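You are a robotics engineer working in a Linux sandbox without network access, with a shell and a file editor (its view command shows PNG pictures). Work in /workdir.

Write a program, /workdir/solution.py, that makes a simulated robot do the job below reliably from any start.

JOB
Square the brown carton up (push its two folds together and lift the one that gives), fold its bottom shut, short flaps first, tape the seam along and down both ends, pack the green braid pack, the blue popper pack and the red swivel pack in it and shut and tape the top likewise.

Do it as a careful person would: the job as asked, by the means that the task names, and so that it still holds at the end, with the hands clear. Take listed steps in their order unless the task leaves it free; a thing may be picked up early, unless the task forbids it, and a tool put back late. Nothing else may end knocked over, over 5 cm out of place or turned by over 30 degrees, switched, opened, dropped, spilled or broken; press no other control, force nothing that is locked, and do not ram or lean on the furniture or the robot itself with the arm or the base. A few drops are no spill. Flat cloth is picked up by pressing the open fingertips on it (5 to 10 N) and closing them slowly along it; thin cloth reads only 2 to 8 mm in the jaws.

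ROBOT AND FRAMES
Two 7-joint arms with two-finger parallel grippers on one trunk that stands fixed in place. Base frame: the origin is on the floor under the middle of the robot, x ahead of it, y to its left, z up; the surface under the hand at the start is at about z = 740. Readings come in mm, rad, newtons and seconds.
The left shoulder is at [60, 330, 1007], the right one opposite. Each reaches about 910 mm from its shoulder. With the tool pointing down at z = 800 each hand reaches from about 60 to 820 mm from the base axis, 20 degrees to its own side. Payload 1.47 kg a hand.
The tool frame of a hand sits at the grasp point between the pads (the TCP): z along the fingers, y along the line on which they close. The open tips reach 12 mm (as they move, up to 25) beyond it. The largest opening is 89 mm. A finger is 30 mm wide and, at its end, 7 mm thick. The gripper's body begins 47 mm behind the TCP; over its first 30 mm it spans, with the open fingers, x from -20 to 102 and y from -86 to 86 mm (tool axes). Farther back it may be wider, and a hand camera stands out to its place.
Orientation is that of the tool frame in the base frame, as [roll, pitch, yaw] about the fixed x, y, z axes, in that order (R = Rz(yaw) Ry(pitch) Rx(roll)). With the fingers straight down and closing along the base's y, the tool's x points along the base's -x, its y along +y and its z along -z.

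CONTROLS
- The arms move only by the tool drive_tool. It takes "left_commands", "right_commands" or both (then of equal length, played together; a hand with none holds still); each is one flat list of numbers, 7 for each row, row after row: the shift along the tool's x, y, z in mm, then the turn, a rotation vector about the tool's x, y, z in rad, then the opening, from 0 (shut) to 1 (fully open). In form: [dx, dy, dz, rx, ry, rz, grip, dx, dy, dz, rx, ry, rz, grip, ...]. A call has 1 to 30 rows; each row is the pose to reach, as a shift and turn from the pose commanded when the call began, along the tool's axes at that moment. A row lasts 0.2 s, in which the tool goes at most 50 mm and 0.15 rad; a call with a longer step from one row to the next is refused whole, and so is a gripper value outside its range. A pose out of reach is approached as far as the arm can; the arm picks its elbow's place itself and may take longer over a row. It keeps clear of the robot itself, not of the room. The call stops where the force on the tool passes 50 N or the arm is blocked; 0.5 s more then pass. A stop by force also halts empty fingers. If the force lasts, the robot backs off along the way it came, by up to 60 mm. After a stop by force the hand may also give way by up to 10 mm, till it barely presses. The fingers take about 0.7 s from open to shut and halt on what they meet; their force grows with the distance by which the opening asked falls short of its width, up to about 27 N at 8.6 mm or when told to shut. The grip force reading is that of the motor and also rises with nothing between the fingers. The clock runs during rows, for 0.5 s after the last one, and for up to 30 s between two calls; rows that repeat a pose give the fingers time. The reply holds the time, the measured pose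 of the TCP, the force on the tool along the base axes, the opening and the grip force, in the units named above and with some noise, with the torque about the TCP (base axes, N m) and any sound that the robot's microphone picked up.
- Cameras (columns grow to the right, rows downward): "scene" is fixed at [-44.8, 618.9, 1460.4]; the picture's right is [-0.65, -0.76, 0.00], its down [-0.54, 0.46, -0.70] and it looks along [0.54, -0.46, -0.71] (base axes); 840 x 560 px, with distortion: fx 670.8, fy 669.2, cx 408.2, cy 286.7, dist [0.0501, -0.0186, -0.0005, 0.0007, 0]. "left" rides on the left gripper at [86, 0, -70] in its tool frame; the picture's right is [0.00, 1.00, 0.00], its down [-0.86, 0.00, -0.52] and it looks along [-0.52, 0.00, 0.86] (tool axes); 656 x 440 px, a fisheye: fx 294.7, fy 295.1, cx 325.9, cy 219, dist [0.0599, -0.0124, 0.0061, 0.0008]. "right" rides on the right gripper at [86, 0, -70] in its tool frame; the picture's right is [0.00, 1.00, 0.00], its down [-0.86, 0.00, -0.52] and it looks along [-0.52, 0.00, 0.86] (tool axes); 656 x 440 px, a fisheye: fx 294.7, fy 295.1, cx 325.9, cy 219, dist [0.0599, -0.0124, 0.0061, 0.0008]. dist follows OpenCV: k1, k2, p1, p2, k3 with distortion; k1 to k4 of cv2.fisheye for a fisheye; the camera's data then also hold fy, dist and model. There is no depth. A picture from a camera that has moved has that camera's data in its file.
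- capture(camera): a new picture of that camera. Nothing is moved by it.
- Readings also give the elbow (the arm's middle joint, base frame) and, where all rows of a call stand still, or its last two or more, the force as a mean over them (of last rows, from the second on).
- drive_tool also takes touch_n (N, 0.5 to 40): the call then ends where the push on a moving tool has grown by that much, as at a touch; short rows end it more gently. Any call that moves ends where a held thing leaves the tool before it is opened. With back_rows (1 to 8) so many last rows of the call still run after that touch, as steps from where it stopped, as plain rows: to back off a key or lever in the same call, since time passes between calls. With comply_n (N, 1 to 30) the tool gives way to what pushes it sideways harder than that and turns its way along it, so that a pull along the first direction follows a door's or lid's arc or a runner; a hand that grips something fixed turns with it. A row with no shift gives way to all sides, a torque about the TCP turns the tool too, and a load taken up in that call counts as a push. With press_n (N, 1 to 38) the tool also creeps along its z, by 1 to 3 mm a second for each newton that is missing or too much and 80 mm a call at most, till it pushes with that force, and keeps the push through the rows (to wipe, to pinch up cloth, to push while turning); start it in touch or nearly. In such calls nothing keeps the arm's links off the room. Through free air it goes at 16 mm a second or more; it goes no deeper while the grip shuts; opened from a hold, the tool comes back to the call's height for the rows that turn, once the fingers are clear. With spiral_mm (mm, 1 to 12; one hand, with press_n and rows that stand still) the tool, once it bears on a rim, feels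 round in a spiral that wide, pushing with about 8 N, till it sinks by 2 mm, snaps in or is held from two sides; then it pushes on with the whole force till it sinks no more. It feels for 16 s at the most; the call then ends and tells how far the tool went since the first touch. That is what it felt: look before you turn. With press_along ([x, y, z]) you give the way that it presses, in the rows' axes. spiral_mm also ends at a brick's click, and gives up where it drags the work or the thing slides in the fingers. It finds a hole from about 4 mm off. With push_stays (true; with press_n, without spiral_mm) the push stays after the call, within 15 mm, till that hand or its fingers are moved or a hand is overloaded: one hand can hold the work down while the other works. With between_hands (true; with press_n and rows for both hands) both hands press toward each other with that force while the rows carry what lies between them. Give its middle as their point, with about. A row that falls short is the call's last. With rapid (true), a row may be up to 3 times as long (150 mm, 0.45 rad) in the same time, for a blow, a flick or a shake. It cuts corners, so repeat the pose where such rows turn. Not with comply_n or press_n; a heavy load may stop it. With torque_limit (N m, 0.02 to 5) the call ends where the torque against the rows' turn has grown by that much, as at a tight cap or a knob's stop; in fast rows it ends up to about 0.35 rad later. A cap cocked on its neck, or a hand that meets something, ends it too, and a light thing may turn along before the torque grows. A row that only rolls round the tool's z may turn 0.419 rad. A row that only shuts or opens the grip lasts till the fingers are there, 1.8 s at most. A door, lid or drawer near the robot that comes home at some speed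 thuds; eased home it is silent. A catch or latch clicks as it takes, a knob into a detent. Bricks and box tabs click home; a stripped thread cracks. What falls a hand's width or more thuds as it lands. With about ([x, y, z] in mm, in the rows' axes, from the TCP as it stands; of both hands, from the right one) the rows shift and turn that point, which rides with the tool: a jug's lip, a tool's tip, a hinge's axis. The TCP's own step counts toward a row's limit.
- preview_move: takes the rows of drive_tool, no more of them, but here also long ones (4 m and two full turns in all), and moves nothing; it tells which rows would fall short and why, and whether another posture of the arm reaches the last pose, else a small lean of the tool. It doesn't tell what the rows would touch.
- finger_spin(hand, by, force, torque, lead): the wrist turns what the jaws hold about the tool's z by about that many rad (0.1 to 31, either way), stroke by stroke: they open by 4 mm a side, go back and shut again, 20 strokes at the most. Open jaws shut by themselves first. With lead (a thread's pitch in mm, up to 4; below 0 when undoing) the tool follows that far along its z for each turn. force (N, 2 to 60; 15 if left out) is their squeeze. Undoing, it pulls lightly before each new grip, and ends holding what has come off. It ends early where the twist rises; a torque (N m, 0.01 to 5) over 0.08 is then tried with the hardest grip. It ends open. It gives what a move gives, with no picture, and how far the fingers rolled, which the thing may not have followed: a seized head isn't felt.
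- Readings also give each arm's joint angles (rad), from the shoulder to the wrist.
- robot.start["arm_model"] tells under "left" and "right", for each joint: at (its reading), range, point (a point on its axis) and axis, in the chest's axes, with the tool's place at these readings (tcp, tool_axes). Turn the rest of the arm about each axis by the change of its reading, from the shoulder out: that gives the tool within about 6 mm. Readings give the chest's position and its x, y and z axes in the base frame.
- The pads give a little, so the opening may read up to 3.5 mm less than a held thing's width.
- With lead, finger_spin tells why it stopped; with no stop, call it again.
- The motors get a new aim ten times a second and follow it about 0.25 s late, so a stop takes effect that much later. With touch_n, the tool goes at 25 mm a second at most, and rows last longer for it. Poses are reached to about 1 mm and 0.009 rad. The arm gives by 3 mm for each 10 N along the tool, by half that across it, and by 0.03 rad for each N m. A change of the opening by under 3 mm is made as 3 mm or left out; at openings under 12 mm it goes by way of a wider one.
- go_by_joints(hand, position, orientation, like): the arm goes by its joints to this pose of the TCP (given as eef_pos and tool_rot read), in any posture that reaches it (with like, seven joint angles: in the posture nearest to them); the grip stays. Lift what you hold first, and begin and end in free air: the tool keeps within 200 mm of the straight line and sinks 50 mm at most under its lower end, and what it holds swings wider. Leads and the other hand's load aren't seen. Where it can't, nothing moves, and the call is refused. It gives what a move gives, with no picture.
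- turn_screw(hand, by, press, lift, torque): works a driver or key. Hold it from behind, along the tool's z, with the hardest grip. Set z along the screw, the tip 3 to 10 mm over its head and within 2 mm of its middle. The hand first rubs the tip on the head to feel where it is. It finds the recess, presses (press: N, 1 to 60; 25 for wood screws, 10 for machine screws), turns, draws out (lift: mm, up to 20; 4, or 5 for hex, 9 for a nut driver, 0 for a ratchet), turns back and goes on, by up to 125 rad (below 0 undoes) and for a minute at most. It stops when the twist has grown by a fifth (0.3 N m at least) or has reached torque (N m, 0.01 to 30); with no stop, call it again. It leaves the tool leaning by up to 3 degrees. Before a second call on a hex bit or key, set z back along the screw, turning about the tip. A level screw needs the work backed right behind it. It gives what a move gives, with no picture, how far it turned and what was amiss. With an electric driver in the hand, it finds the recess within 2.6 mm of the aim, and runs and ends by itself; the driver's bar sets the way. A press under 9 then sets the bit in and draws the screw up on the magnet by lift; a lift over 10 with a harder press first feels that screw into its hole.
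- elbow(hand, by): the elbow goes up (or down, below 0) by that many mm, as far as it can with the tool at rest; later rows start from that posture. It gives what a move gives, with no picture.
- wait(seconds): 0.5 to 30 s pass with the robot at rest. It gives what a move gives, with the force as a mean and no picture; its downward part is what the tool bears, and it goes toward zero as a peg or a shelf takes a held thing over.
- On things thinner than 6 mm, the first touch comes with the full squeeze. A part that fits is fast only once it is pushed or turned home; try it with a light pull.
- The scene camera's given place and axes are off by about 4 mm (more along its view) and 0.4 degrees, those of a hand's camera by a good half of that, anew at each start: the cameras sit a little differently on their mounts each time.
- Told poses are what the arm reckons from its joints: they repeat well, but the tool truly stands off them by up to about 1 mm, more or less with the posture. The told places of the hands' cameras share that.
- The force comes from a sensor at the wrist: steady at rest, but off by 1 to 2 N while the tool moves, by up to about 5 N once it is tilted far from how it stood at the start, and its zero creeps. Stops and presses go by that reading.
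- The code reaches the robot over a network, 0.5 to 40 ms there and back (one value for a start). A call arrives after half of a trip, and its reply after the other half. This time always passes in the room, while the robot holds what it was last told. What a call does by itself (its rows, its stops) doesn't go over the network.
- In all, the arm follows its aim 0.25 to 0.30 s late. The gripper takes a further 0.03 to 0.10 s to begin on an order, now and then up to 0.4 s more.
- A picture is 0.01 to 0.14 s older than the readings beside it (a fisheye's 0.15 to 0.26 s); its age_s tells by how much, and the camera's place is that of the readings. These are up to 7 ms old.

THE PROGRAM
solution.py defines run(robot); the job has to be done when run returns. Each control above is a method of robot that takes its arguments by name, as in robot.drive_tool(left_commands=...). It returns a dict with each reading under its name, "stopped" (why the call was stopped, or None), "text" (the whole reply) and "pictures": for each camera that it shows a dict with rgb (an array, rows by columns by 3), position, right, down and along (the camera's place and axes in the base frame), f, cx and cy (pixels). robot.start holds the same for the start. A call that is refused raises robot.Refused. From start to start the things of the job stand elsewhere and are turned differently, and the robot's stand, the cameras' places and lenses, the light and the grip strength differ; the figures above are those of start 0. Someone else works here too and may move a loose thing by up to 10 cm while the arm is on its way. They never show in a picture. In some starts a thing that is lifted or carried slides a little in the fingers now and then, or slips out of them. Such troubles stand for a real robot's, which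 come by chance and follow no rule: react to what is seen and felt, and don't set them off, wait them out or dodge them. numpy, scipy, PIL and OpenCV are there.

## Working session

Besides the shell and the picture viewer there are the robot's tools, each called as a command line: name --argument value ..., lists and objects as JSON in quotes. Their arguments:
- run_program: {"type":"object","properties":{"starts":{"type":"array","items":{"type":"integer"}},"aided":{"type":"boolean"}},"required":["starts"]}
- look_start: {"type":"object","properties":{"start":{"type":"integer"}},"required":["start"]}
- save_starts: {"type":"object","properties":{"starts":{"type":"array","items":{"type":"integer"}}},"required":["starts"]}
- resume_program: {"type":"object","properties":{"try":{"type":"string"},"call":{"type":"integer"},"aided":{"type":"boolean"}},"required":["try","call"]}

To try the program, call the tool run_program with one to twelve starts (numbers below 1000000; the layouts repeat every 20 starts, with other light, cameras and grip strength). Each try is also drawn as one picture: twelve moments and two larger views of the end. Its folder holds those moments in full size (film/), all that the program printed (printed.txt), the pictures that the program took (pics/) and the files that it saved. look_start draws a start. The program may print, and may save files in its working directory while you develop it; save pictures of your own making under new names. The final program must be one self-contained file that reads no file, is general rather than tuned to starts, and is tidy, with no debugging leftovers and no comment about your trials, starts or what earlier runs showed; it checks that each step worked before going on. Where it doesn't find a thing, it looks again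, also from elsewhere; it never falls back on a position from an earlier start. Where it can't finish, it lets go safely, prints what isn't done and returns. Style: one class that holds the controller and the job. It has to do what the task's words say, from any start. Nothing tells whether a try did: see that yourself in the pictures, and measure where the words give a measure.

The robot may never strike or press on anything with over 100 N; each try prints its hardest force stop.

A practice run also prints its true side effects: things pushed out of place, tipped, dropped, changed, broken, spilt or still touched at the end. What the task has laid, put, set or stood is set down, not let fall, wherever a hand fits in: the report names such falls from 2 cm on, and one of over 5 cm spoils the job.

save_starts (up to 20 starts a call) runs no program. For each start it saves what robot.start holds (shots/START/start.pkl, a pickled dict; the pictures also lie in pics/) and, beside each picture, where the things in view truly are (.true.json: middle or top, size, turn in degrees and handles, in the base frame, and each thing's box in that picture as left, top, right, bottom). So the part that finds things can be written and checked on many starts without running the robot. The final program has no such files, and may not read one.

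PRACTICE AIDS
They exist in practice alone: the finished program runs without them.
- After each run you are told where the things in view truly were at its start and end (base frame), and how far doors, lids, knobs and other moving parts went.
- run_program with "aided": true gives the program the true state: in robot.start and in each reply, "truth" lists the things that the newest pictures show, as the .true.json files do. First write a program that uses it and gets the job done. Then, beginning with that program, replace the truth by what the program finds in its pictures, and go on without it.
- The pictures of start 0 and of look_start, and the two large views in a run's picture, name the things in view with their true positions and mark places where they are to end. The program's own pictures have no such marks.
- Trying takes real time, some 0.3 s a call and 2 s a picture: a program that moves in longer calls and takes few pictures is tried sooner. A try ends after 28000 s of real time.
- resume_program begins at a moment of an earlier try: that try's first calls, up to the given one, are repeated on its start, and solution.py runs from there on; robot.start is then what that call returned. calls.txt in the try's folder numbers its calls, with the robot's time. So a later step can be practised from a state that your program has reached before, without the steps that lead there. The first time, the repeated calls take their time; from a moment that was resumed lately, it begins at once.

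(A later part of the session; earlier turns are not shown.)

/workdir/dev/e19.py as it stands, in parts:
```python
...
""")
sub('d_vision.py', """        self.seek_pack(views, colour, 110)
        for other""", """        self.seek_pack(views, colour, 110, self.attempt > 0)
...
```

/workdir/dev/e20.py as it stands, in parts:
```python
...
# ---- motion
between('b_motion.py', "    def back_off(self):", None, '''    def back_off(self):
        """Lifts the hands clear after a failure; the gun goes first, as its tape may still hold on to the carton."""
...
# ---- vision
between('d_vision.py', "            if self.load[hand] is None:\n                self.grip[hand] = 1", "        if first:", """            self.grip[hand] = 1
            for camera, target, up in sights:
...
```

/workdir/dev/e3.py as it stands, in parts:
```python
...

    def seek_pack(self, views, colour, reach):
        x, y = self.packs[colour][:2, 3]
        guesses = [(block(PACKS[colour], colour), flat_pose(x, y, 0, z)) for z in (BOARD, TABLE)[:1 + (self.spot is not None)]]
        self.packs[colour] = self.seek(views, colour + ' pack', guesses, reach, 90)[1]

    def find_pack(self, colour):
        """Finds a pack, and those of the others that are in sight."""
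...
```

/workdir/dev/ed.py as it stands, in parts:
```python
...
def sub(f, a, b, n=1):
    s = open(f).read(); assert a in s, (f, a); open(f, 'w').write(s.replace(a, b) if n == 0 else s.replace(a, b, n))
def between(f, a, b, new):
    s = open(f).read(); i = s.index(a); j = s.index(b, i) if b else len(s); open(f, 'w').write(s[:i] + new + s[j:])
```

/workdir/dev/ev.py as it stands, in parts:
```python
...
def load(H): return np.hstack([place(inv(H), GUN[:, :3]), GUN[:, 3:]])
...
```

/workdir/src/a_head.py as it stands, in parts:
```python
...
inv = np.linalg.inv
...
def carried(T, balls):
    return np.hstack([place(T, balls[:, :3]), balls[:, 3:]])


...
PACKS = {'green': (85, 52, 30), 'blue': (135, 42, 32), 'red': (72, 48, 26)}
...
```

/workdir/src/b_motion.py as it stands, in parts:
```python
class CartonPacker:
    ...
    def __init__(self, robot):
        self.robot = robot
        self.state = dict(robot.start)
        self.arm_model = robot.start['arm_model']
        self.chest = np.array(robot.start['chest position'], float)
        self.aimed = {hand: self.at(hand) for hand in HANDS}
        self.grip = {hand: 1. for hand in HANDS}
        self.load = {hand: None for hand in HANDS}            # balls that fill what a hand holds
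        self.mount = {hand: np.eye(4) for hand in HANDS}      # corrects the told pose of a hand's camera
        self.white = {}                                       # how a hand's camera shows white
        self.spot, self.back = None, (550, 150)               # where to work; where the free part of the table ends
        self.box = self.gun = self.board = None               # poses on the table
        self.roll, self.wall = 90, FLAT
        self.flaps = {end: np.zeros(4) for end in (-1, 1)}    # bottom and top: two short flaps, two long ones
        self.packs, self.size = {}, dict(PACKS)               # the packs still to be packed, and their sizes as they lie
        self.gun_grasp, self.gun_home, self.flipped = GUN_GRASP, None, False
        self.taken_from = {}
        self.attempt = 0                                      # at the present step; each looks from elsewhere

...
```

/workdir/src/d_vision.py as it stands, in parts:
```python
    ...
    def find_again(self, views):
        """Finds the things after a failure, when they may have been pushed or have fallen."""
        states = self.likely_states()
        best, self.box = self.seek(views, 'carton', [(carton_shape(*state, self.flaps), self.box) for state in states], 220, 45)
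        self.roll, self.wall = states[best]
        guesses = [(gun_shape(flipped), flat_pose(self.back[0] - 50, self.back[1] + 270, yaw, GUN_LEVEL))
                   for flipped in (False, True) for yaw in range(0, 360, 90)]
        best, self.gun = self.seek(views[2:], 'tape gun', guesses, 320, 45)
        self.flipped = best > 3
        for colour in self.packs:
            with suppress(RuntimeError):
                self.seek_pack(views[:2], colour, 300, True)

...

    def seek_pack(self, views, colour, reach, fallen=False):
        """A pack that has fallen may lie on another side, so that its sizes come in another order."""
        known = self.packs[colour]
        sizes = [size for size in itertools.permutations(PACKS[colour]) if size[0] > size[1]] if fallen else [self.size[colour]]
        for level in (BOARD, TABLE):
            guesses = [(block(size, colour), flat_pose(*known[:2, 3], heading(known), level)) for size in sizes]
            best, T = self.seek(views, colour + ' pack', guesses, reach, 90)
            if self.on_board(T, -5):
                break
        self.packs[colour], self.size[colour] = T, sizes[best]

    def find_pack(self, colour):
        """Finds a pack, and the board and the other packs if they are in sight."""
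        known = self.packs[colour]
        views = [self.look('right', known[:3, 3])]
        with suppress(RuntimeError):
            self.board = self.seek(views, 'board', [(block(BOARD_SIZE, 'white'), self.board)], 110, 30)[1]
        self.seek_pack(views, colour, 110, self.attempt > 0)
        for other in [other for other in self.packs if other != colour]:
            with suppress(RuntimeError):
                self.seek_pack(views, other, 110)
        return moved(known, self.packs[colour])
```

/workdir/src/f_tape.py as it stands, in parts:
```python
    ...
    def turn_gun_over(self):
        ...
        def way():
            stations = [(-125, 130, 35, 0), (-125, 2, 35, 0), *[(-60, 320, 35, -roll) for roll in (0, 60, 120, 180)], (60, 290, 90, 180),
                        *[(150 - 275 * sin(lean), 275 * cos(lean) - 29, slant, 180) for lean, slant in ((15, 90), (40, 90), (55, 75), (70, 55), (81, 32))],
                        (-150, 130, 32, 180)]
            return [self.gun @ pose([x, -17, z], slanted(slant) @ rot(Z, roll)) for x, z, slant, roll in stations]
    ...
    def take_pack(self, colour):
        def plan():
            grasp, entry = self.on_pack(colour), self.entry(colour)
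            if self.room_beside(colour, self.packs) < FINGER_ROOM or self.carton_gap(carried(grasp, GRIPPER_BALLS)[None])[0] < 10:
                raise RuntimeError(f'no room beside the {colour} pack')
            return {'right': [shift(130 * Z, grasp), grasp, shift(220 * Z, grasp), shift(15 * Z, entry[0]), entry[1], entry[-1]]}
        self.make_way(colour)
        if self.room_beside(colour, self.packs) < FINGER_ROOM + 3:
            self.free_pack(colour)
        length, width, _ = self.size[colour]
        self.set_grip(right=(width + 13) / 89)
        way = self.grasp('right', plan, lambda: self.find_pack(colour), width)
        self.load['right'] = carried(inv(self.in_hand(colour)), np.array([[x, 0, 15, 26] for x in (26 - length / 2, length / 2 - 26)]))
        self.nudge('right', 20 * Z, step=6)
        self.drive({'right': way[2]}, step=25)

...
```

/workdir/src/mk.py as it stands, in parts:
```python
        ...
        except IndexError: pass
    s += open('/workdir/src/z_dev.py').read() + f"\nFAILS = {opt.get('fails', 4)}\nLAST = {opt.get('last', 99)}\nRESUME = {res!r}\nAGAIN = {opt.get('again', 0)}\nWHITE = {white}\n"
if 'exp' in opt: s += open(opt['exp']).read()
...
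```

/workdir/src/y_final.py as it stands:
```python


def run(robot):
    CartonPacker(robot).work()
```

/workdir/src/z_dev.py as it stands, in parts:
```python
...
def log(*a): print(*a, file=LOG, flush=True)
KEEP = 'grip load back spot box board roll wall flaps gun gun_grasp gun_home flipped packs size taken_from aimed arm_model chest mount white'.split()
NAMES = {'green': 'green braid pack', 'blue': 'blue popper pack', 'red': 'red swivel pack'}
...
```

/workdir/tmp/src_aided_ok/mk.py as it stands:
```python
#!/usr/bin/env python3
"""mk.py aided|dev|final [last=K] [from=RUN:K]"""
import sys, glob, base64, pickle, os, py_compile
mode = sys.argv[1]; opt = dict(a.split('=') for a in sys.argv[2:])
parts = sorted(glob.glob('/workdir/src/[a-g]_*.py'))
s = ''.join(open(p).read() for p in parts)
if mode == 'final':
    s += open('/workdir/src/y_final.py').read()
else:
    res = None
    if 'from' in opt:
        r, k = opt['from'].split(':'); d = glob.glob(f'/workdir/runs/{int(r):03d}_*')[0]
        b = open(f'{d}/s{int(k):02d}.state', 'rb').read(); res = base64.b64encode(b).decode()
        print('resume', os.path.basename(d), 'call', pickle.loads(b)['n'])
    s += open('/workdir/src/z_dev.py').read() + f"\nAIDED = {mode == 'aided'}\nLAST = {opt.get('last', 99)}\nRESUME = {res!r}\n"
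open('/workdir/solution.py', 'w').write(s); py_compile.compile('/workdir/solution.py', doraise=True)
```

resume_program --try "041_start14" --call 569 --aided true

```text
start 14: the program ran to its end; ended at 1253 s after 200 calls; force stops 0; side effects: none; picture: runs/046_start14/film.png
truly, at the start (base frame, mm): brown carton middle [615.0, 285.0, 742.0], turned -90.0 degrees; green braid pack middle [609.0, -109.0, 769.0], turned -8.0 degrees; brown carton inside top [570.0, 285.0, 828.0], turned -90.0 degrees; blue popper pack middle [597.0, -198.0, 770.0], turned -8.0 degrees; red swivel pack middle [585.0, -287.0, 767.0], turned -8.0 degrees; brown carton front bottom flap middle [521.0, 285.0, 742.0], turned to 0.0 degrees (shut 90.0, open 0.0); brown carton left bottom flap middle [525.0, 320.0, 749.0], turned to 0.0 degrees (shut 90.0, open 0.0); brown carton back bottom flap middle [521.0, 115.0, 752.0], turned to 0.0 degrees (shut 90.0, open 0.0); brown carton left wall middle [615.0, 320.0, 749.0], turned to 2.0 degrees (shut 90.0, open 0.0); brown carton right bottom flap middle [525.0, 80.0, 745.0], turned to -0.0 degrees (shut 90.0, open 0.0); brown carton back wall middle [615.0, 115.0, 752.0], turned to 178.0 degrees (shut 90.0, open 0.0); order board middle [597.0, -198.0, 747.0], turned -8.0 degrees; brown carton left top flap middle [705.0, 320.0, 749.0], turned to 0.0 degrees (shut 90.0, open 0.0); brown carton front top flap middle [709.0, 285.0, 742.0], turned to 0.0 degrees (shut 90.0, open 0.0); brown carton back top flap middle [709.0, 115.0, 752.0], turned to 0.0 degrees (shut 90.0, open 0.0); red tape gun middle [625.0, 550.0, 769.0], turned 10.0 degrees
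truly, at the end (base frame, mm): brown carton middle [624.0, 81.0, 792.0], turned -120.0 degrees; brown carton right top flap middle [509.0, 56.0, 839.0], turned to 90.0 degrees (shut 90.0, open 0.0); brown carton left top flap middle [588.0, 192.0, 839.0], turned to 90.0 degrees (shut 90.0, open 0.0); brown carton right wall middle [488.0, 18.0, 792.0], turned to 89.8 degrees (shut 90.0, open 0.0); brown carton back top flap middle [511.0, 146.0, 843.0], turned to 90.2 degrees (shut 90.0, open 0.0); brown carton left wall middle [609.0, 230.0, 792.0], turned to 89.8 degrees (shut 90.0, open 0.0); brown carton back wall middle [473.0, 167.0, 792.0], turned to 90.2 degrees (shut 90.0, open 0.0); brown carton front top flap middle [587.0, 102.0, 843.0], turned to 90.3 degrees (shut 90.0, open 0.0); red tape gun middle [621.0, 542.0, 769.0], turned 10.0 degrees; order board middle [597.0, -198.0, 747.0], turned -8.0 degrees
truly, parts that move: brown carton front bottom flap turns from 90 (shut) to 0 (open) degrees: 0 at the start, 0 to 90.3 on the way, 90 at the end; brown carton left bottom flap turns from 90 (shut) to 0 (open) degrees: 0 at the start, 0 to 90 on the way, 89.7 at the end; brown carton back bottom flap turns from 90 (shut) to 0 (open) degrees: 0 at the start, 0 to 90.3 on the way, 90 at the end; brown carton left wall turns from 90 (shut) to 0 (open) degrees: 2 at the start, 2 to 89.9 on the way, 89.8 at the end; brown carton right bottom flap turns from 90 (shut) to 0 (open) degrees: -0 at the start, -0 to 90 on the way, 89.7 at the end; brown carton back wall turns from 90 (shut) to 0 (open) degrees: 178 at the start, 90.1 to 178 on the way, 90.2 at the end; brown carton left top flap turns from 90 (shut) to 0 (open) degrees: 0 at the start, 0 to 121.9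 on the way, 90 at the end; brown carton front top flap turns from 90 (shut) to 0 (open) degrees: 0 at the start, -1.4 to 90.3 on the way, 90.3 at the end
FAILED taping the top call 569 resumed
moved gun 9
moved gun 13
done
```

```bash
cd /workdir/runs; grep -vE "travel|route" 046_start14/log.txt | sed -n '8,62p' | cut -c1-140; grep -E "tape \[|gun in hand|COST" 046_start14/log.txt | cut -c1-110
```

```text
   seek carton 0 [547, 124, 740] -30 sup 0.195 err -1.0 0.7 0.0 0.4
   seek tape gun 5 [443, 513, 769] 113 sup 0.362 
   sizes {'green': (85, 52, 30), 'blue': (135, 42, 32), 'red': (72, 48, 26)}
593 980s dr grasp_gun/set_grip:302 L[445, 349, 1195] f[0.0, 0.2, -0.2] o54  
   seek tape gun 0 [438, 508, 769] 112 sup 0.317 VISBAD err -1.3 34.2 1.0 0.4
   MOVED gun 9
602 989s dr grasp_gun/grasp:384 L[477, 457, 810] f[0.2, 0.4, -1.1] o54  
   seek tape gun 0 [440, 510, 769] 112 sup 0.286 VISBAD err 1.2 31.8 2.0 -0.4
604 992s dr grasp_gun/grasp:391 L[478, 460, 805] f[0.2, 0.3, -0.6] o54  
605 993s dr grasp_gun/grasp:392 L[478, 459, 775] f[0.3, 0.1, -0.6] o54  
606 995s dr grasp/set_grip:302 L[478, 459, 775] f[0.0, 0.3, -0.6] o22  
607 1001s dr lay_gun/slide_gun:1175 L[567, 524, 775] f[-0.4, 0.2, -0.5] o22  
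608 1004s dr lay_gun/slide_gun:1175 L[568, 525, 775] f[0.3, 0.4, -0.2] o22  
609 1005s dr slide_gun/set_grip:302 L[568, 524, 775] f[-0.1, 0.2, -0.2] o54  
610 1008s dr lay_gun/slide_gun:1178 L[567, 524, 905] f[0.1, 0.2, -0.4] o54  
   seek tape gun 0 [623, 551, 769] 9 sup 0.293 VISBAD err 0.2 34.6 2.0 0.6
612 1010s dr grasp_gun/set_grip:302 L[567, 524, 905] f[0.0, 0.1, -0.2] o54  
   COST 2.9 left [-34, -5, 16, 146, 58, 7, -65]
   seek tape gun 0 [624, 551, 769] 9 sup 0.337 VISBAD err 0.5 34.5 2.0 0.7
619 1017s dr grasp_gun/grasp:384 L[504, 516, 806] f[0.1, 0.4, 0.2] o54  
   seek tape gun 0 [623, 551, 769] 9 sup 0.290 VISBAD err -0.4 34.3 2.0 0.7
621 1019s dr grasp_gun/grasp:391 L[503, 515, 801] f[-0.1, 0.2, 0.2] o54  
622 1021s dr grasp_gun/grasp:392 L[503, 515, 771] f[-0.5, 0.3, 0.1] o54  
623 1022s dr grasp/set_grip:302 L[503, 515, 771] f[0.0, 0.6, 0.2] o22  
624 1029s dr lay_gun/turn_gun_ove:1191 L[566, 525, 1089] f[-0.1, 0.3, -3.9] o22  
625 1034s dr lay_gun/turn_gun_ove:1191 L[704, 546, 1006] f[-0.3, 1.0, -3.4] o22  
626 1040s dr lay_gun/turn_gun_ove:1192 L[530, 519, 855] f[-2.0, 0.4, 1.1] o22  
627 1043s dr lay_gun/turn_gun_ove:1192 L[508, 515, 789] f[-1.4, -0.7, 10.7] o22  
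628 1045s dr turn_gun_ove/set_grip:302 L[508, 515, 790] f[-0.2, 0.4, 0.1] o54  
629 1047s dr lay_gun/turn_gun_ove:1195 L[477, 511, 899] f[0.1, 0.4, -0.2] o54  
   seek tape gun 0 [627, 548, 769] 8 sup 0.384 err 0.6 -1.8 0.0 -0.8
   seek carton 0 [546, 122, 740] -30 sup 0.167 err -1.1 -1.0 0.0 0.2
   watch [546, 122] -29.8 w90 [88, 88, 51, 51] sup 0.167 err -1.1 -1.0 0.0 0.2 
   tape [-0.01, -0.0, -0.03, -0.03, -0.02, -0.02, -0.03, -0.03, -0.01, -0.02, 0.0, 0.02] False
644 1065s dr grasp_gun/set_grip:302 L[494, 327, 1060] f[-0.3, -0.4, -0.7] o54  
   COST 2.8 left [-78, 15, 65, 136, 53, -8, -66]
   seek tape gun 0 [628, 549, 769] 8 sup 0.354 err 1.5 -1.3 0.0 -0.9
651 1071s dr grasp_gun/grasp:384 L[578, 524, 808] f[0.2, 0.2, 0.3] o54  
   seek tape gun 0 [627, 548, 769] 8 sup 0.318 err 1.0 -1.8 0.0 -1.1
653 1074s dr grasp_gun/grasp:391 L[578, 525, 802] f[0.0, 0.6, 0.7] o54  
654 1076s dr grasp_gun/grasp:392 L[578, 525, 773] f[-0.4, 0.7, 0.4] o54  
655 1077s dr grasp/set_grip:302 L[578, 525, 773] f[0.1, 0.8, 0.2] o22  
656 1078s dr tape/take_gun:1215 L[578, 525, 802] f[-0.2, 0.6, -3.9] o22  
657 1081s dr tape/take_gun:1216 L[577, 525, 1032] f[-0.2, 0.3, -3.7] o22  
   gun in hand [1.2, -1.8, -2.2] -1.5 err [-2.0, 2.2, 1.7] pitch 1.0 roller z -0.9
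   seek carton 0 [546, 123, 740] -30 sup 0.149 err -2.0 0.1 0.0 0.1
   watch [546, 123] -29.9 w90 [88, 88, 51, 51] sup 0.149 err -2.0 0.1 0.0 0.1 
   tape [-0.03, -0.03, -0.03] False
660 1085s dr hold_down/set_grip:302 R[387, -14, 1060] f[1.3, -0.9, -0.5] o58  
   seek carton 0 [546, 124, 740] -30 sup 0.122 err -2.2 0.3 0.0 0.0
   box [546, 124] -30.0 w90 [88, 88, 51, 51] sup 0.122 err -2.2 0.3 0.0 0.0 
669 1094s dr tack/hold_down:1254 R[510, 61, 936] f[0.3, -1.1, -0.3] o58  
670 1097s dr tack/hold_down:1255 R[512, 62, 880] f[1.0, -0.1, 6.4] o59 <w90 89,89,81,81 [623, 79, 792] -30/90> 
671 1100s dr tack/hold_down:1256 R[512, 62, 868] f[-2.1, -1.9, 13.1] o60 <w90 90,90,90,90 [623, 79, 792] -30/90> 
   gun in hand [1.9, -1.7, -2.3] -1.5 err [-0.9, 1.9, 3.0] pitch 1.3 roller z -0.2
   COST 2.9 left [-34, -5, 16, 146, 58, 7, -65]
   tape [-0.01, -0.0, -0.03, -0.03, -0.02, -0.02, -0.03, -0.03, -0.01, -0.02, 0.0, 0.02] False
   COST 2.8 left [-78, 15, 65, 136, 53, -8, -66]
   gun in hand [1.2, -1.8, -2.2] -1.5 err [-2.0, 2.2, 1.7] pitch 1.0 roller z -0.9
   tape [-0.03, -0.03, -0.03] False
   gun in hand [1.9, -1.7, -2.3] -1.5 err [-0.9, 1.9, 3.0] pitch 1.3 roller z -0.2
   tape [0.65, 0.65, 0.67] True
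   gun in hand [5.0, -1.8, -4.4] 1.2 err [-1.1, 1.5, 3.1] pitch 1.0 roller z 0.6
   gun in hand [10.1, -0.7, -10.3] -4.3 err [-5.5, 1.0, 8.5] pitch 6.8 roller z -8.3
   tape [0.7, 0.67, 0.71, 0.64, 0.68, 0.59, 0.66, 0.6, 0.65, 0.63, 0.47, 0.57] True
```

```bash
cd /workdir/src; sed -i 's/(70, 55), (81, 32))/(70, 55), (80, 32))/' f_tape.py; grep -n -B6 "MOVED blue" ../runs/041_start15/log.txt | cut -c1-100 | head -8; ls ../runs/041_start15 | grep find_pack | head -5; python3 -c "
import sys; sys.path.insert(0,'../dev'); import vw
for k in (58,59,60): d=vw.get('41s15',k); print(d['name'],d['n'])"
```

```text
360-   room 45
361-475 718s dr take_pack/grasp:373 R[500, -318, 827] f[0.1, 0.5, 0.1] o55  
362-   seek board 0 [521, -317, 740] 8 sup 0.174 err -1.3 -0.5 0.0 -0.4
363-   seek blue pack 0 [514, -346, 754] 7 sup 0.268 err -0.9 -0.2 0.0 -0.5
364-   seek red pack 0 [533, -406, 754] 8 sup 0.233 err -0.8 -0.5 0.0 -0.4
365-   room 15
366:   MOVED blue 33
p055_right_find_pack.pkl
p056_right_find_pack.pkl
p061_right_find_pack.pkl
p062_right_find_pack.pkl
p063_right_find_pack.pkl
41s15 058_right_find_box 455
41s15 059_left_watch 469
41s15 060_right_watch 470
```

```bash
cd /workdir/src; ./mk.py dev pic=41s15:62 call=475 k=6 again=1 fails=4 last=7
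```

```text
resume 041_start15 call 475
```

resume_program --try "041_start15" --call 475 --aided true

```text
start 15: the program ran to its end; ended at 910 s after 123 calls; force stops 0; side effects: none; picture: runs/047_start15/film.png
truly, at the start (base frame, mm): brown carton middle [486.0, 145.0, 742.0], turned -90.0 degrees; green braid pack middle [510.0, -227.0, 769.0], turned 8.0 degrees; brown carton inside top [442.0, 145.0, 828.0], turned -90.0 degrees; blue popper pack middle [522.0, -316.0, 770.0], turned 8.0 degrees; red swivel pack middle [534.0, -405.0, 767.0], turned 8.0 degrees; order board middle [522.0, -316.0, 747.0], turned 8.0 degrees; brown carton front bottom flap middle [393.0, 146.0, 742.0], turned to 0.0 degrees (shut 90.0, open 0.0); brown carton left bottom flap middle [396.0, 181.0, 749.0], turned to 0.0 degrees (shut 90.0, open 0.0); brown carton back bottom flap middle [393.0, -24.0, 752.0], turned to 0.0 degrees (shut 90.0, open 0.0); brown carton left wall middle [486.0, 181.0, 749.0], turned to 2.0 degrees (shut 90.0, open 0.0); brown carton back wall middle [486.0, -24.0, 752.0], turned to 178.0 degrees (shut 90.0, open 0.0); brown carton right wall middle [486.0, -60.0, 745.0], turned to 2.0 degrees (shut 90.0, open 0.0); brown carton right bottom flap middle [396.0, -60.0, 745.0], turned to -0.0 degrees (shut 90.0, open 0.0); brown carton right top flap middle [576.0, -60.0, 745.0], turned to -0.0 degrees (shut 90.0, open 0.0); brown carton back top flap middle [580.0, -24.0, 752.0], turned to 0.0 degrees (shut 90.0, open 0.0); brown carton left top flap middle [576.0, 181.0, 749.0], turned to 0.0 degrees (shut 90.0, open 0.0)
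truly, at the end (base frame, mm): brown carton middle [543.0, 83.0, 792.0], turned -91.0 degrees; green braid pack middle [456.0, 11.0, 762.0], turned 88.0 degrees; brown carton inside top [457.0, 85.0, 748.0], turned -91.0 degrees; blue popper pack middle [451.0, 95.0, 760.0], turned 1.0 degrees; red swivel pack middle [457.0, 166.0, 760.0], turned -91.0 degrees; brown carton left top flap middle [459.0, 207.0, 882.0], turned to -0.0 degrees (shut 90.0, open 0.0); brown carton right top flap middle [454.0, -37.0, 882.0], turned to -0.0 degrees (shut 90.0, open 0.0); brown carton back top flap middle [370.0, 87.0, 886.0], turned to 0.2 degrees (shut 90.0, open 0.0); brown carton left wall middle [459.0, 207.0, 792.0], turned to 90.0 degrees (shut 90.0, open 0.0); brown carton right wall middle [454.0, -37.0, 792.0], turned to 90.0 degrees (shut 90.0, open 0.0); brown carton front top flap middle [545.0, 83.0, 886.0], turned to -1.4 degrees (shut 90.0, open 0.0); brown carton back wall middle [370.0, 87.0, 792.0], turned to 90.0 degrees (shut 90.0, open 0.0); brown carton left bottom flap middle [458.0, 164.0, 746.0], turned to 89.9 degrees (shut 90.0, open 0.0); brown carton right bottom flap middle [455.0, 7.0, 746.0], turned to 89.9 degrees (shut 90.0, open 0.0); brown carton back bottom flap middle [413.0, 86.0, 742.0], turned to 90.2 degrees (shut 90.0, open 0.0); red tape gun middle [565.0, 409.0, 769.0], turned 17.0 degrees
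truly, parts that move: brown carton front bottom flap turns from 90 (shut) to 0 (open) degrees: 0 at the start, -3 to 90.3 on the way, 90.1 at the end; brown carton left bottom flap turns from 90 (shut) to 0 (open) degrees: 0 at the start, 0 to 123.8 on the way, 89.9 at the end; brown carton back bottom flap turns from 90 (shut) to 0 (open) degrees: 0 at the start, 0 to 90.3 on the way, 90.2 at the end; brown carton left wall turns from 90 (shut) to 0 (open) degrees: 2 at the start, 2 to 134.8 on the way, 90 at the end; brown carton back wall turns from 90 (shut) to 0 (open) degrees: 178 at the start, 45.2 to 178 on the way, 90 at the end; brown carton right wall turns from 90 (shut) to 0 (open) degrees: 2 at the start, 2 to 134.8 on the way, 90 at the end; brown carton right bottom flap turns from 90 (shut) to 0 (open) degrees: -0 at the start, -0 to 123.9 on the way, 89.9 at the end; brown carton right top flap turns from 90 (shut) to 0 (open) degrees: -0 at the start, -0 to -0 on the way, -0 at the end
FAILED packing the blue pack call 475 resumed
moved red 21
moved red 20
moved red 19
moved red 20
FAILED packing the red pack call 543 a thing is not where it was seen
```

```bash
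cd /workdir/runs; grep -E "seek (blue|red)|room|FAILED|sizes|slide_pack|in carton|==" 047_start15/log.txt | cut -c1-130; ls 047_start15 | grep find_pack | tr '\n' ' '
```

```text
== 6 packing the blue pack call 475
FAILED packing the blue pack resumed
   seek blue pack 0 [514, -346, 754] 7 sup 0.290 err -1.2 0.4 0.0 -0.3
   seek red pack 1 [532, -405, 754] 5 sup 0.306 VISBAD err -1.8 0.4 0.0 -2.8
   sizes {'green': (85, 52, 30), 'blue': (135, 42, 32), 'red': (72, 26, 48)}
   in carton blue False ([61.0, -430.0, 30.0], 7, 0)
   seek blue pack 0 [515, -346, 754] 7 sup 0.359 err -0.4 0.5 0.0 -0.4
   seek red pack 0 [535, -408, 754] 8 sup 0.208 err 1.0 -3.5 0.0 -0.3
   room 30 carton 245
   seek blue pack 0 [514, -346, 754] 6 sup 0.352 err -0.8 -0.1 0.0 -0.7
   seek red pack 0 [535, -403, 754] 7 sup 0.168 err 1.6 1.9 0.0 -0.5
   room 24 carton 245
   in carton blue True ([-5.0, 10.0, 20.0], 2, 0)
== 7 packing the red pack call 530
   seek red pack 0 [554, -411, 754] 8 sup 0.217 VISBAD err 19.0 -8.5 0.0 -0.1
   room 986 carton 304
   seek red pack 0 [535, -415, 754] 8 sup 0.232 VISBAD err -0.6 -10.4 0.0 -0.5
   room 986 carton 307
   seek red pack 0 [553, -413, 754] 8 sup 0.224 VISBAD err 18.1 -10.3 0.0 -0.5
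   room 986 carton 306
   seek red pack 0 [534, -415, 754] 7 sup 0.228 VISBAD err -1.2 -10.3 0.0 -0.7
   room 986 carton 307
FAILED packing the red pack a thing is not where it was seen
   seek red pack 0 [535, -405, 754] 7 sup 0.303 err 1.1 -0.4 0.0 -1.1
   sizes {'green': (85, 52, 30), 'blue': (135, 42, 32), 'red': (72, 48, 26)}
   in carton red False ([88.0, -488.0, 27.0], 9, 0)
   seek red pack 0 [534, -405, 754] 8 sup 0.346 err -0.4 -0.3 0.0 -0.3
   room 975 carton 297
   seek red pack 0 [533, -406, 754] 8 sup 0.328 err -1.1 -0.4 0.0 -0.4
   room 975 carton 297
   in carton red True ([-1.0, 82.0, 20.0], -90, 0)
p007_right_find_pack.pkl p008_right_find_pack.pkl p013_right_find_pack.pkl p014_right_find_pack.pkl p015_right_find_pack.pkl p016_right_find_pack.pkl p023_right_find_pack.pkl p024_right_find_pack.pkl 
```

```bash
cd /workdir/dev; cat > e21.py <<'E'
from ed import *
sub('d_vision.py', "self.seek_pack(views[:2], colour, 300, True)", "self.seek_pack(views[:2], colour, 300)")
sub('d_vision.py', "self.seek_pack(views, colour, 110, self.attempt > 0)", "self.seek_pack(views, colour, 110)")
between('d_vision.py', "    def seek_pack(", "        for level in", '''    def seek_pack(self, views, colour, reach):
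        """A pack that was lifted may have fallen on another side, so that its sizes come in another order."""
        known, sizes = self.packs[colour], [PACKS[colour]]
        if colour == self.lifted:
            sizes = [size for size in itertools.permutations(PACKS[colour]) if size[0] > size[1]]
''')
sub('b_motion.py', "        self.taken_from = {}\n", "        self.lifted, self.taken_from = None, {}               # the last pack lifted; where each hand took its load\n")
sub('f_tape.py', "        self.load['right'] = carried(inv(self.in_hand", "        self.lifted = colour\n        self.load['right'] = carried(inv(self.in_hand")
sub('z_dev.py', "size taken_from", "size lifted taken_from")
E
python3 e21.py; cd ../src; ./mk.py dev pic=41s15:62 call=475 k=6 again=1 fails=4 last=7
```

```text
resume 041_start15 call 475
```

resume_program --try "041_start15" --call 475 --aided true

```text
start 15: the program ran to its end; ended at 881 s after 97 calls; force stops 0; side effects: none; picture: runs/048_start15/film.png
truly, at the start (base frame, mm): brown carton middle [486.0, 145.0, 742.0], turned -90.0 degrees; green braid pack middle [510.0, -227.0, 769.0], turned 8.0 degrees; brown carton inside top [442.0, 145.0, 828.0], turned -90.0 degrees; blue popper pack middle [522.0, -316.0, 770.0], turned 8.0 degrees; red swivel pack middle [534.0, -405.0, 767.0], turned 8.0 degrees; order board middle [522.0, -316.0, 747.0], turned 8.0 degrees; brown carton front bottom flap middle [393.0, 146.0, 742.0], turned to 0.0 degrees (shut 90.0, open 0.0); brown carton left bottom flap middle [396.0, 181.0, 749.0], turned to 0.0 degrees (shut 90.0, open 0.0); brown carton back bottom flap middle [393.0, -24.0, 752.0], turned to 0.0 degrees (shut 90.0, open 0.0); brown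 carton left wall middle [486.0, 181.0, 749.0], turned to 2.0 degrees (shut 90.0, open 0.0); brown carton back wall middle [486.0, -24.0, 752.0], turned to 178.0 degrees (shut 90.0, open 0.0); brown carton right wall middle [486.0, -60.0, 745.0], turned to 2.0 degrees (shut 90.0, open 0.0); brown carton right bottom flap middle [396.0, -60.0, 745.0], turned to -0.0 degrees (shut 90.0, open 0.0); brown carton right top flap middle [576.0, -60.0, 745.0], turned to -0.0 degrees (shut 90.0, open 0.0); brown carton back top flap middle [580.0, -24.0, 752.0], turned to 0.0 degrees (shut 90.0, open 0.0); brown carton left top flap middle [576.0, 181.0, 749.0], turned to 0.0 degrees (shut 90.0, open 0.0)
truly, at the end (base frame, mm): brown carton middle [545.0, 83.0, 792.0], turned -92.0 degrees; green braid pack middle [456.0, 12.0, 762.0], turned 88.0 degrees; brown carton inside top [458.0, 86.0, 748.0], turned -92.0 degrees; blue popper pack middle [452.0, 96.0, 760.0], turned 0.0 degrees; red swivel pack middle [463.0, 166.0, 760.0], turned -91.0 degrees; brown carton left top flap middle [462.0, 208.0, 882.0], turned to -0.0 degrees (shut 90.0, open 0.0); brown carton right top flap middle [454.0, -36.0, 882.0], turned to -0.0 degrees (shut 90.0, open 0.0); brown carton back top flap middle [371.0, 89.0, 886.0], turned to -0.1 degrees (shut 90.0, open 0.0); brown carton front top flap middle [546.0, 83.0, 886.0], turned to -1.4 degrees (shut 90.0, open 0.0); brown carton left wall middle [462.0, 208.0, 792.0], turned to 90.0 degrees (shut 90.0, open 0.0); brown carton right wall middle [454.0, -36.0, 792.0], turned to 90.0 degrees (shut 90.0, open 0.0); brown carton back wall middle [371.0, 89.0, 792.0], turned to 90.0 degrees (shut 90.0, open 0.0); brown carton left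 bottom flap middle [461.0, 165.0, 746.0], turned to 89.9 degrees (shut 90.0, open 0.0); brown carton right bottom flap middle [456.0, 7.0, 746.0], turned to 89.9 degrees (shut 90.0, open 0.0); red tape gun middle [565.0, 409.0, 769.0], turned 17.0 degrees; brown carton back bottom flap middle [415.0, 88.0, 742.0], turned to 90.2 degrees (shut 90.0, open 0.0)
truly, parts that move: brown carton front bottom flap turns from 90 (shut) to 0 (open) degrees: 0 at the start, 0 to 90.1 on the way, 90.1 at the end; brown carton left bottom flap turns from 90 (shut) to 0 (open) degrees: 0 at the start, 0 to 89.9 on the way, 89.9 at the end; brown carton back bottom flap turns from 90 (shut) to 0 (open) degrees: 0 at the start, 0 to 90.2 on the way, 90.2 at the end; brown carton left wall turns from 90 (shut) to 0 (open) degrees: 2 at the start, 2 to 90 on the way, 90 at the end; brown carton back wall turns from 90 (shut) to 0 (open) degrees: 178 at the start, 90 to 178 on the way, 90 at the end; brown carton right wall turns from 90 (shut) to 0 (open) degrees: 2 at the start, 2 to 90 on the way, 90 at the end; brown carton right bottom flap turns from 90 (shut) to 0 (open) degrees: -0 at the start, -0 to 89.9 on the way, 89.9 at the end; brown carton right top flap turns from 90 (shut) to 0 (open) degrees: -0 at the start, -0 to -0 on the way, -0 at the end
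FAILED packing the blue pack call 475 resumed
```

```bash
cd /workdir/src; wc -l *.py; cat mk.py; ls /workdir; ls /workdir/dev
```

```text
  224 a_head.py
  202 b_motion.py
  103 c_arms.py
  345 d_vision.py
  262 e_job.py
  290 f_tape.py
   46 g_run.py
   26 mk.py
    4 y_final.py
  200 z_dev.py
 1702 total
#!/usr/bin/env python3
"""mk.py aided|dev|final [last=K] [from=RUN:K]"""
import sys, glob, base64, pickle, os, py_compile
mode = sys.argv[1]; opt = dict(a.split('=') for a in sys.argv[2:])
parts = sorted(glob.glob('/workdir/src/[a-g]_*.py'))
s = ''.join(open(p).read() for p in parts)
if mode == 'final':
    s += open('/workdir/src/y_final.py').read()
else:
    res = None
    if 'from' in opt:
        r, k = opt['from'].split(':'); r, _, st = r.partition('s'); d = glob.glob(f'/workdir/runs/{int(r):03d}_start{st or "*"}')[0]
        b = open(f'{d}/s{int(k):02d}.state', 'rb').read(); b = pickle.dumps(dict(pickle.loads(b), k=int(opt['k']))) if 'k' in opt else b; res = base64.b64encode(b).decode()
        print('resume', os.path.basename(d), 'call', pickle.loads(b)['n'])
    if 'pic' in opt:
        r, k = opt['pic'].split(':'); r, _, st = r.partition('s'); d = glob.glob(f'/workdir/runs/{int(r):03d}_start{st or "*"}')[0]
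        p = pickle.load(open(glob.glob(f'{d}/p{int(k):03d}_*.pkl')[0], 'rb')); me = dict(p['me'], k=int(opt.get('k', 0)))
        me['n'] = int(opt.get('call', p['n'])); del me['aimed']; res = base64.b64encode(pickle.dumps(me)).decode(); print('resume', os.path.basename(d), 'call', me['n'])
    white = {}
    if res:
        sys.path.insert(0, '/workdir/dev'); import vis
        try: white = {h: w.tolist() for h, w in vis.white_of(d).items()}
        except IndexError: pass
    s += open('/workdir/src/z_dev.py').read() + f"\nFAILS = {opt.get('fails', 4)}\nLAST = {opt.get('last', 99)}\nRESUME = {res!r}\nAGAIN = {opt.get('again', 0)}\nWHITE = {white}\n"
if 'exp' in opt: s += open(opt['exp']).read()
open('/workdir/solution.py', 'w').write(s); py_compile.compile('/workdir/solution.py', doraise=True)
__pycache__
dev
pics
runs
shots
solution.py
src
start0
tmp
base.py
crop.py
e1.py
e10.py
e11.py
e12.py
e13.py
e14.py
e15.py
e16.py
e17.py
e18.py
e19.py
e2.py
e20.py
e21.py
e3.py
e4.py
e5.py
e6.py
e7.py
e8.py
e9.py
ed.py
ends.py
ev.py
ev2.py
ev3.py
ev4.py
ev5.py
ev6.py
exp.py
g1.py
g2.py
g3.py
g4.py
g5.py
g6.py
gun.py
kin.py
lay.py
lg
mk.sh
off.py
reg.py
reg2.py
sm
t1.py
t10.py
t11.py
t12.py
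t13.py
t14.py
t15.py
t2.py
t3.py
t4.py
t5.py
t6.py
t7.py
t8.py
t9.py
tools.py
vis.py
vw.py
x1.py
```

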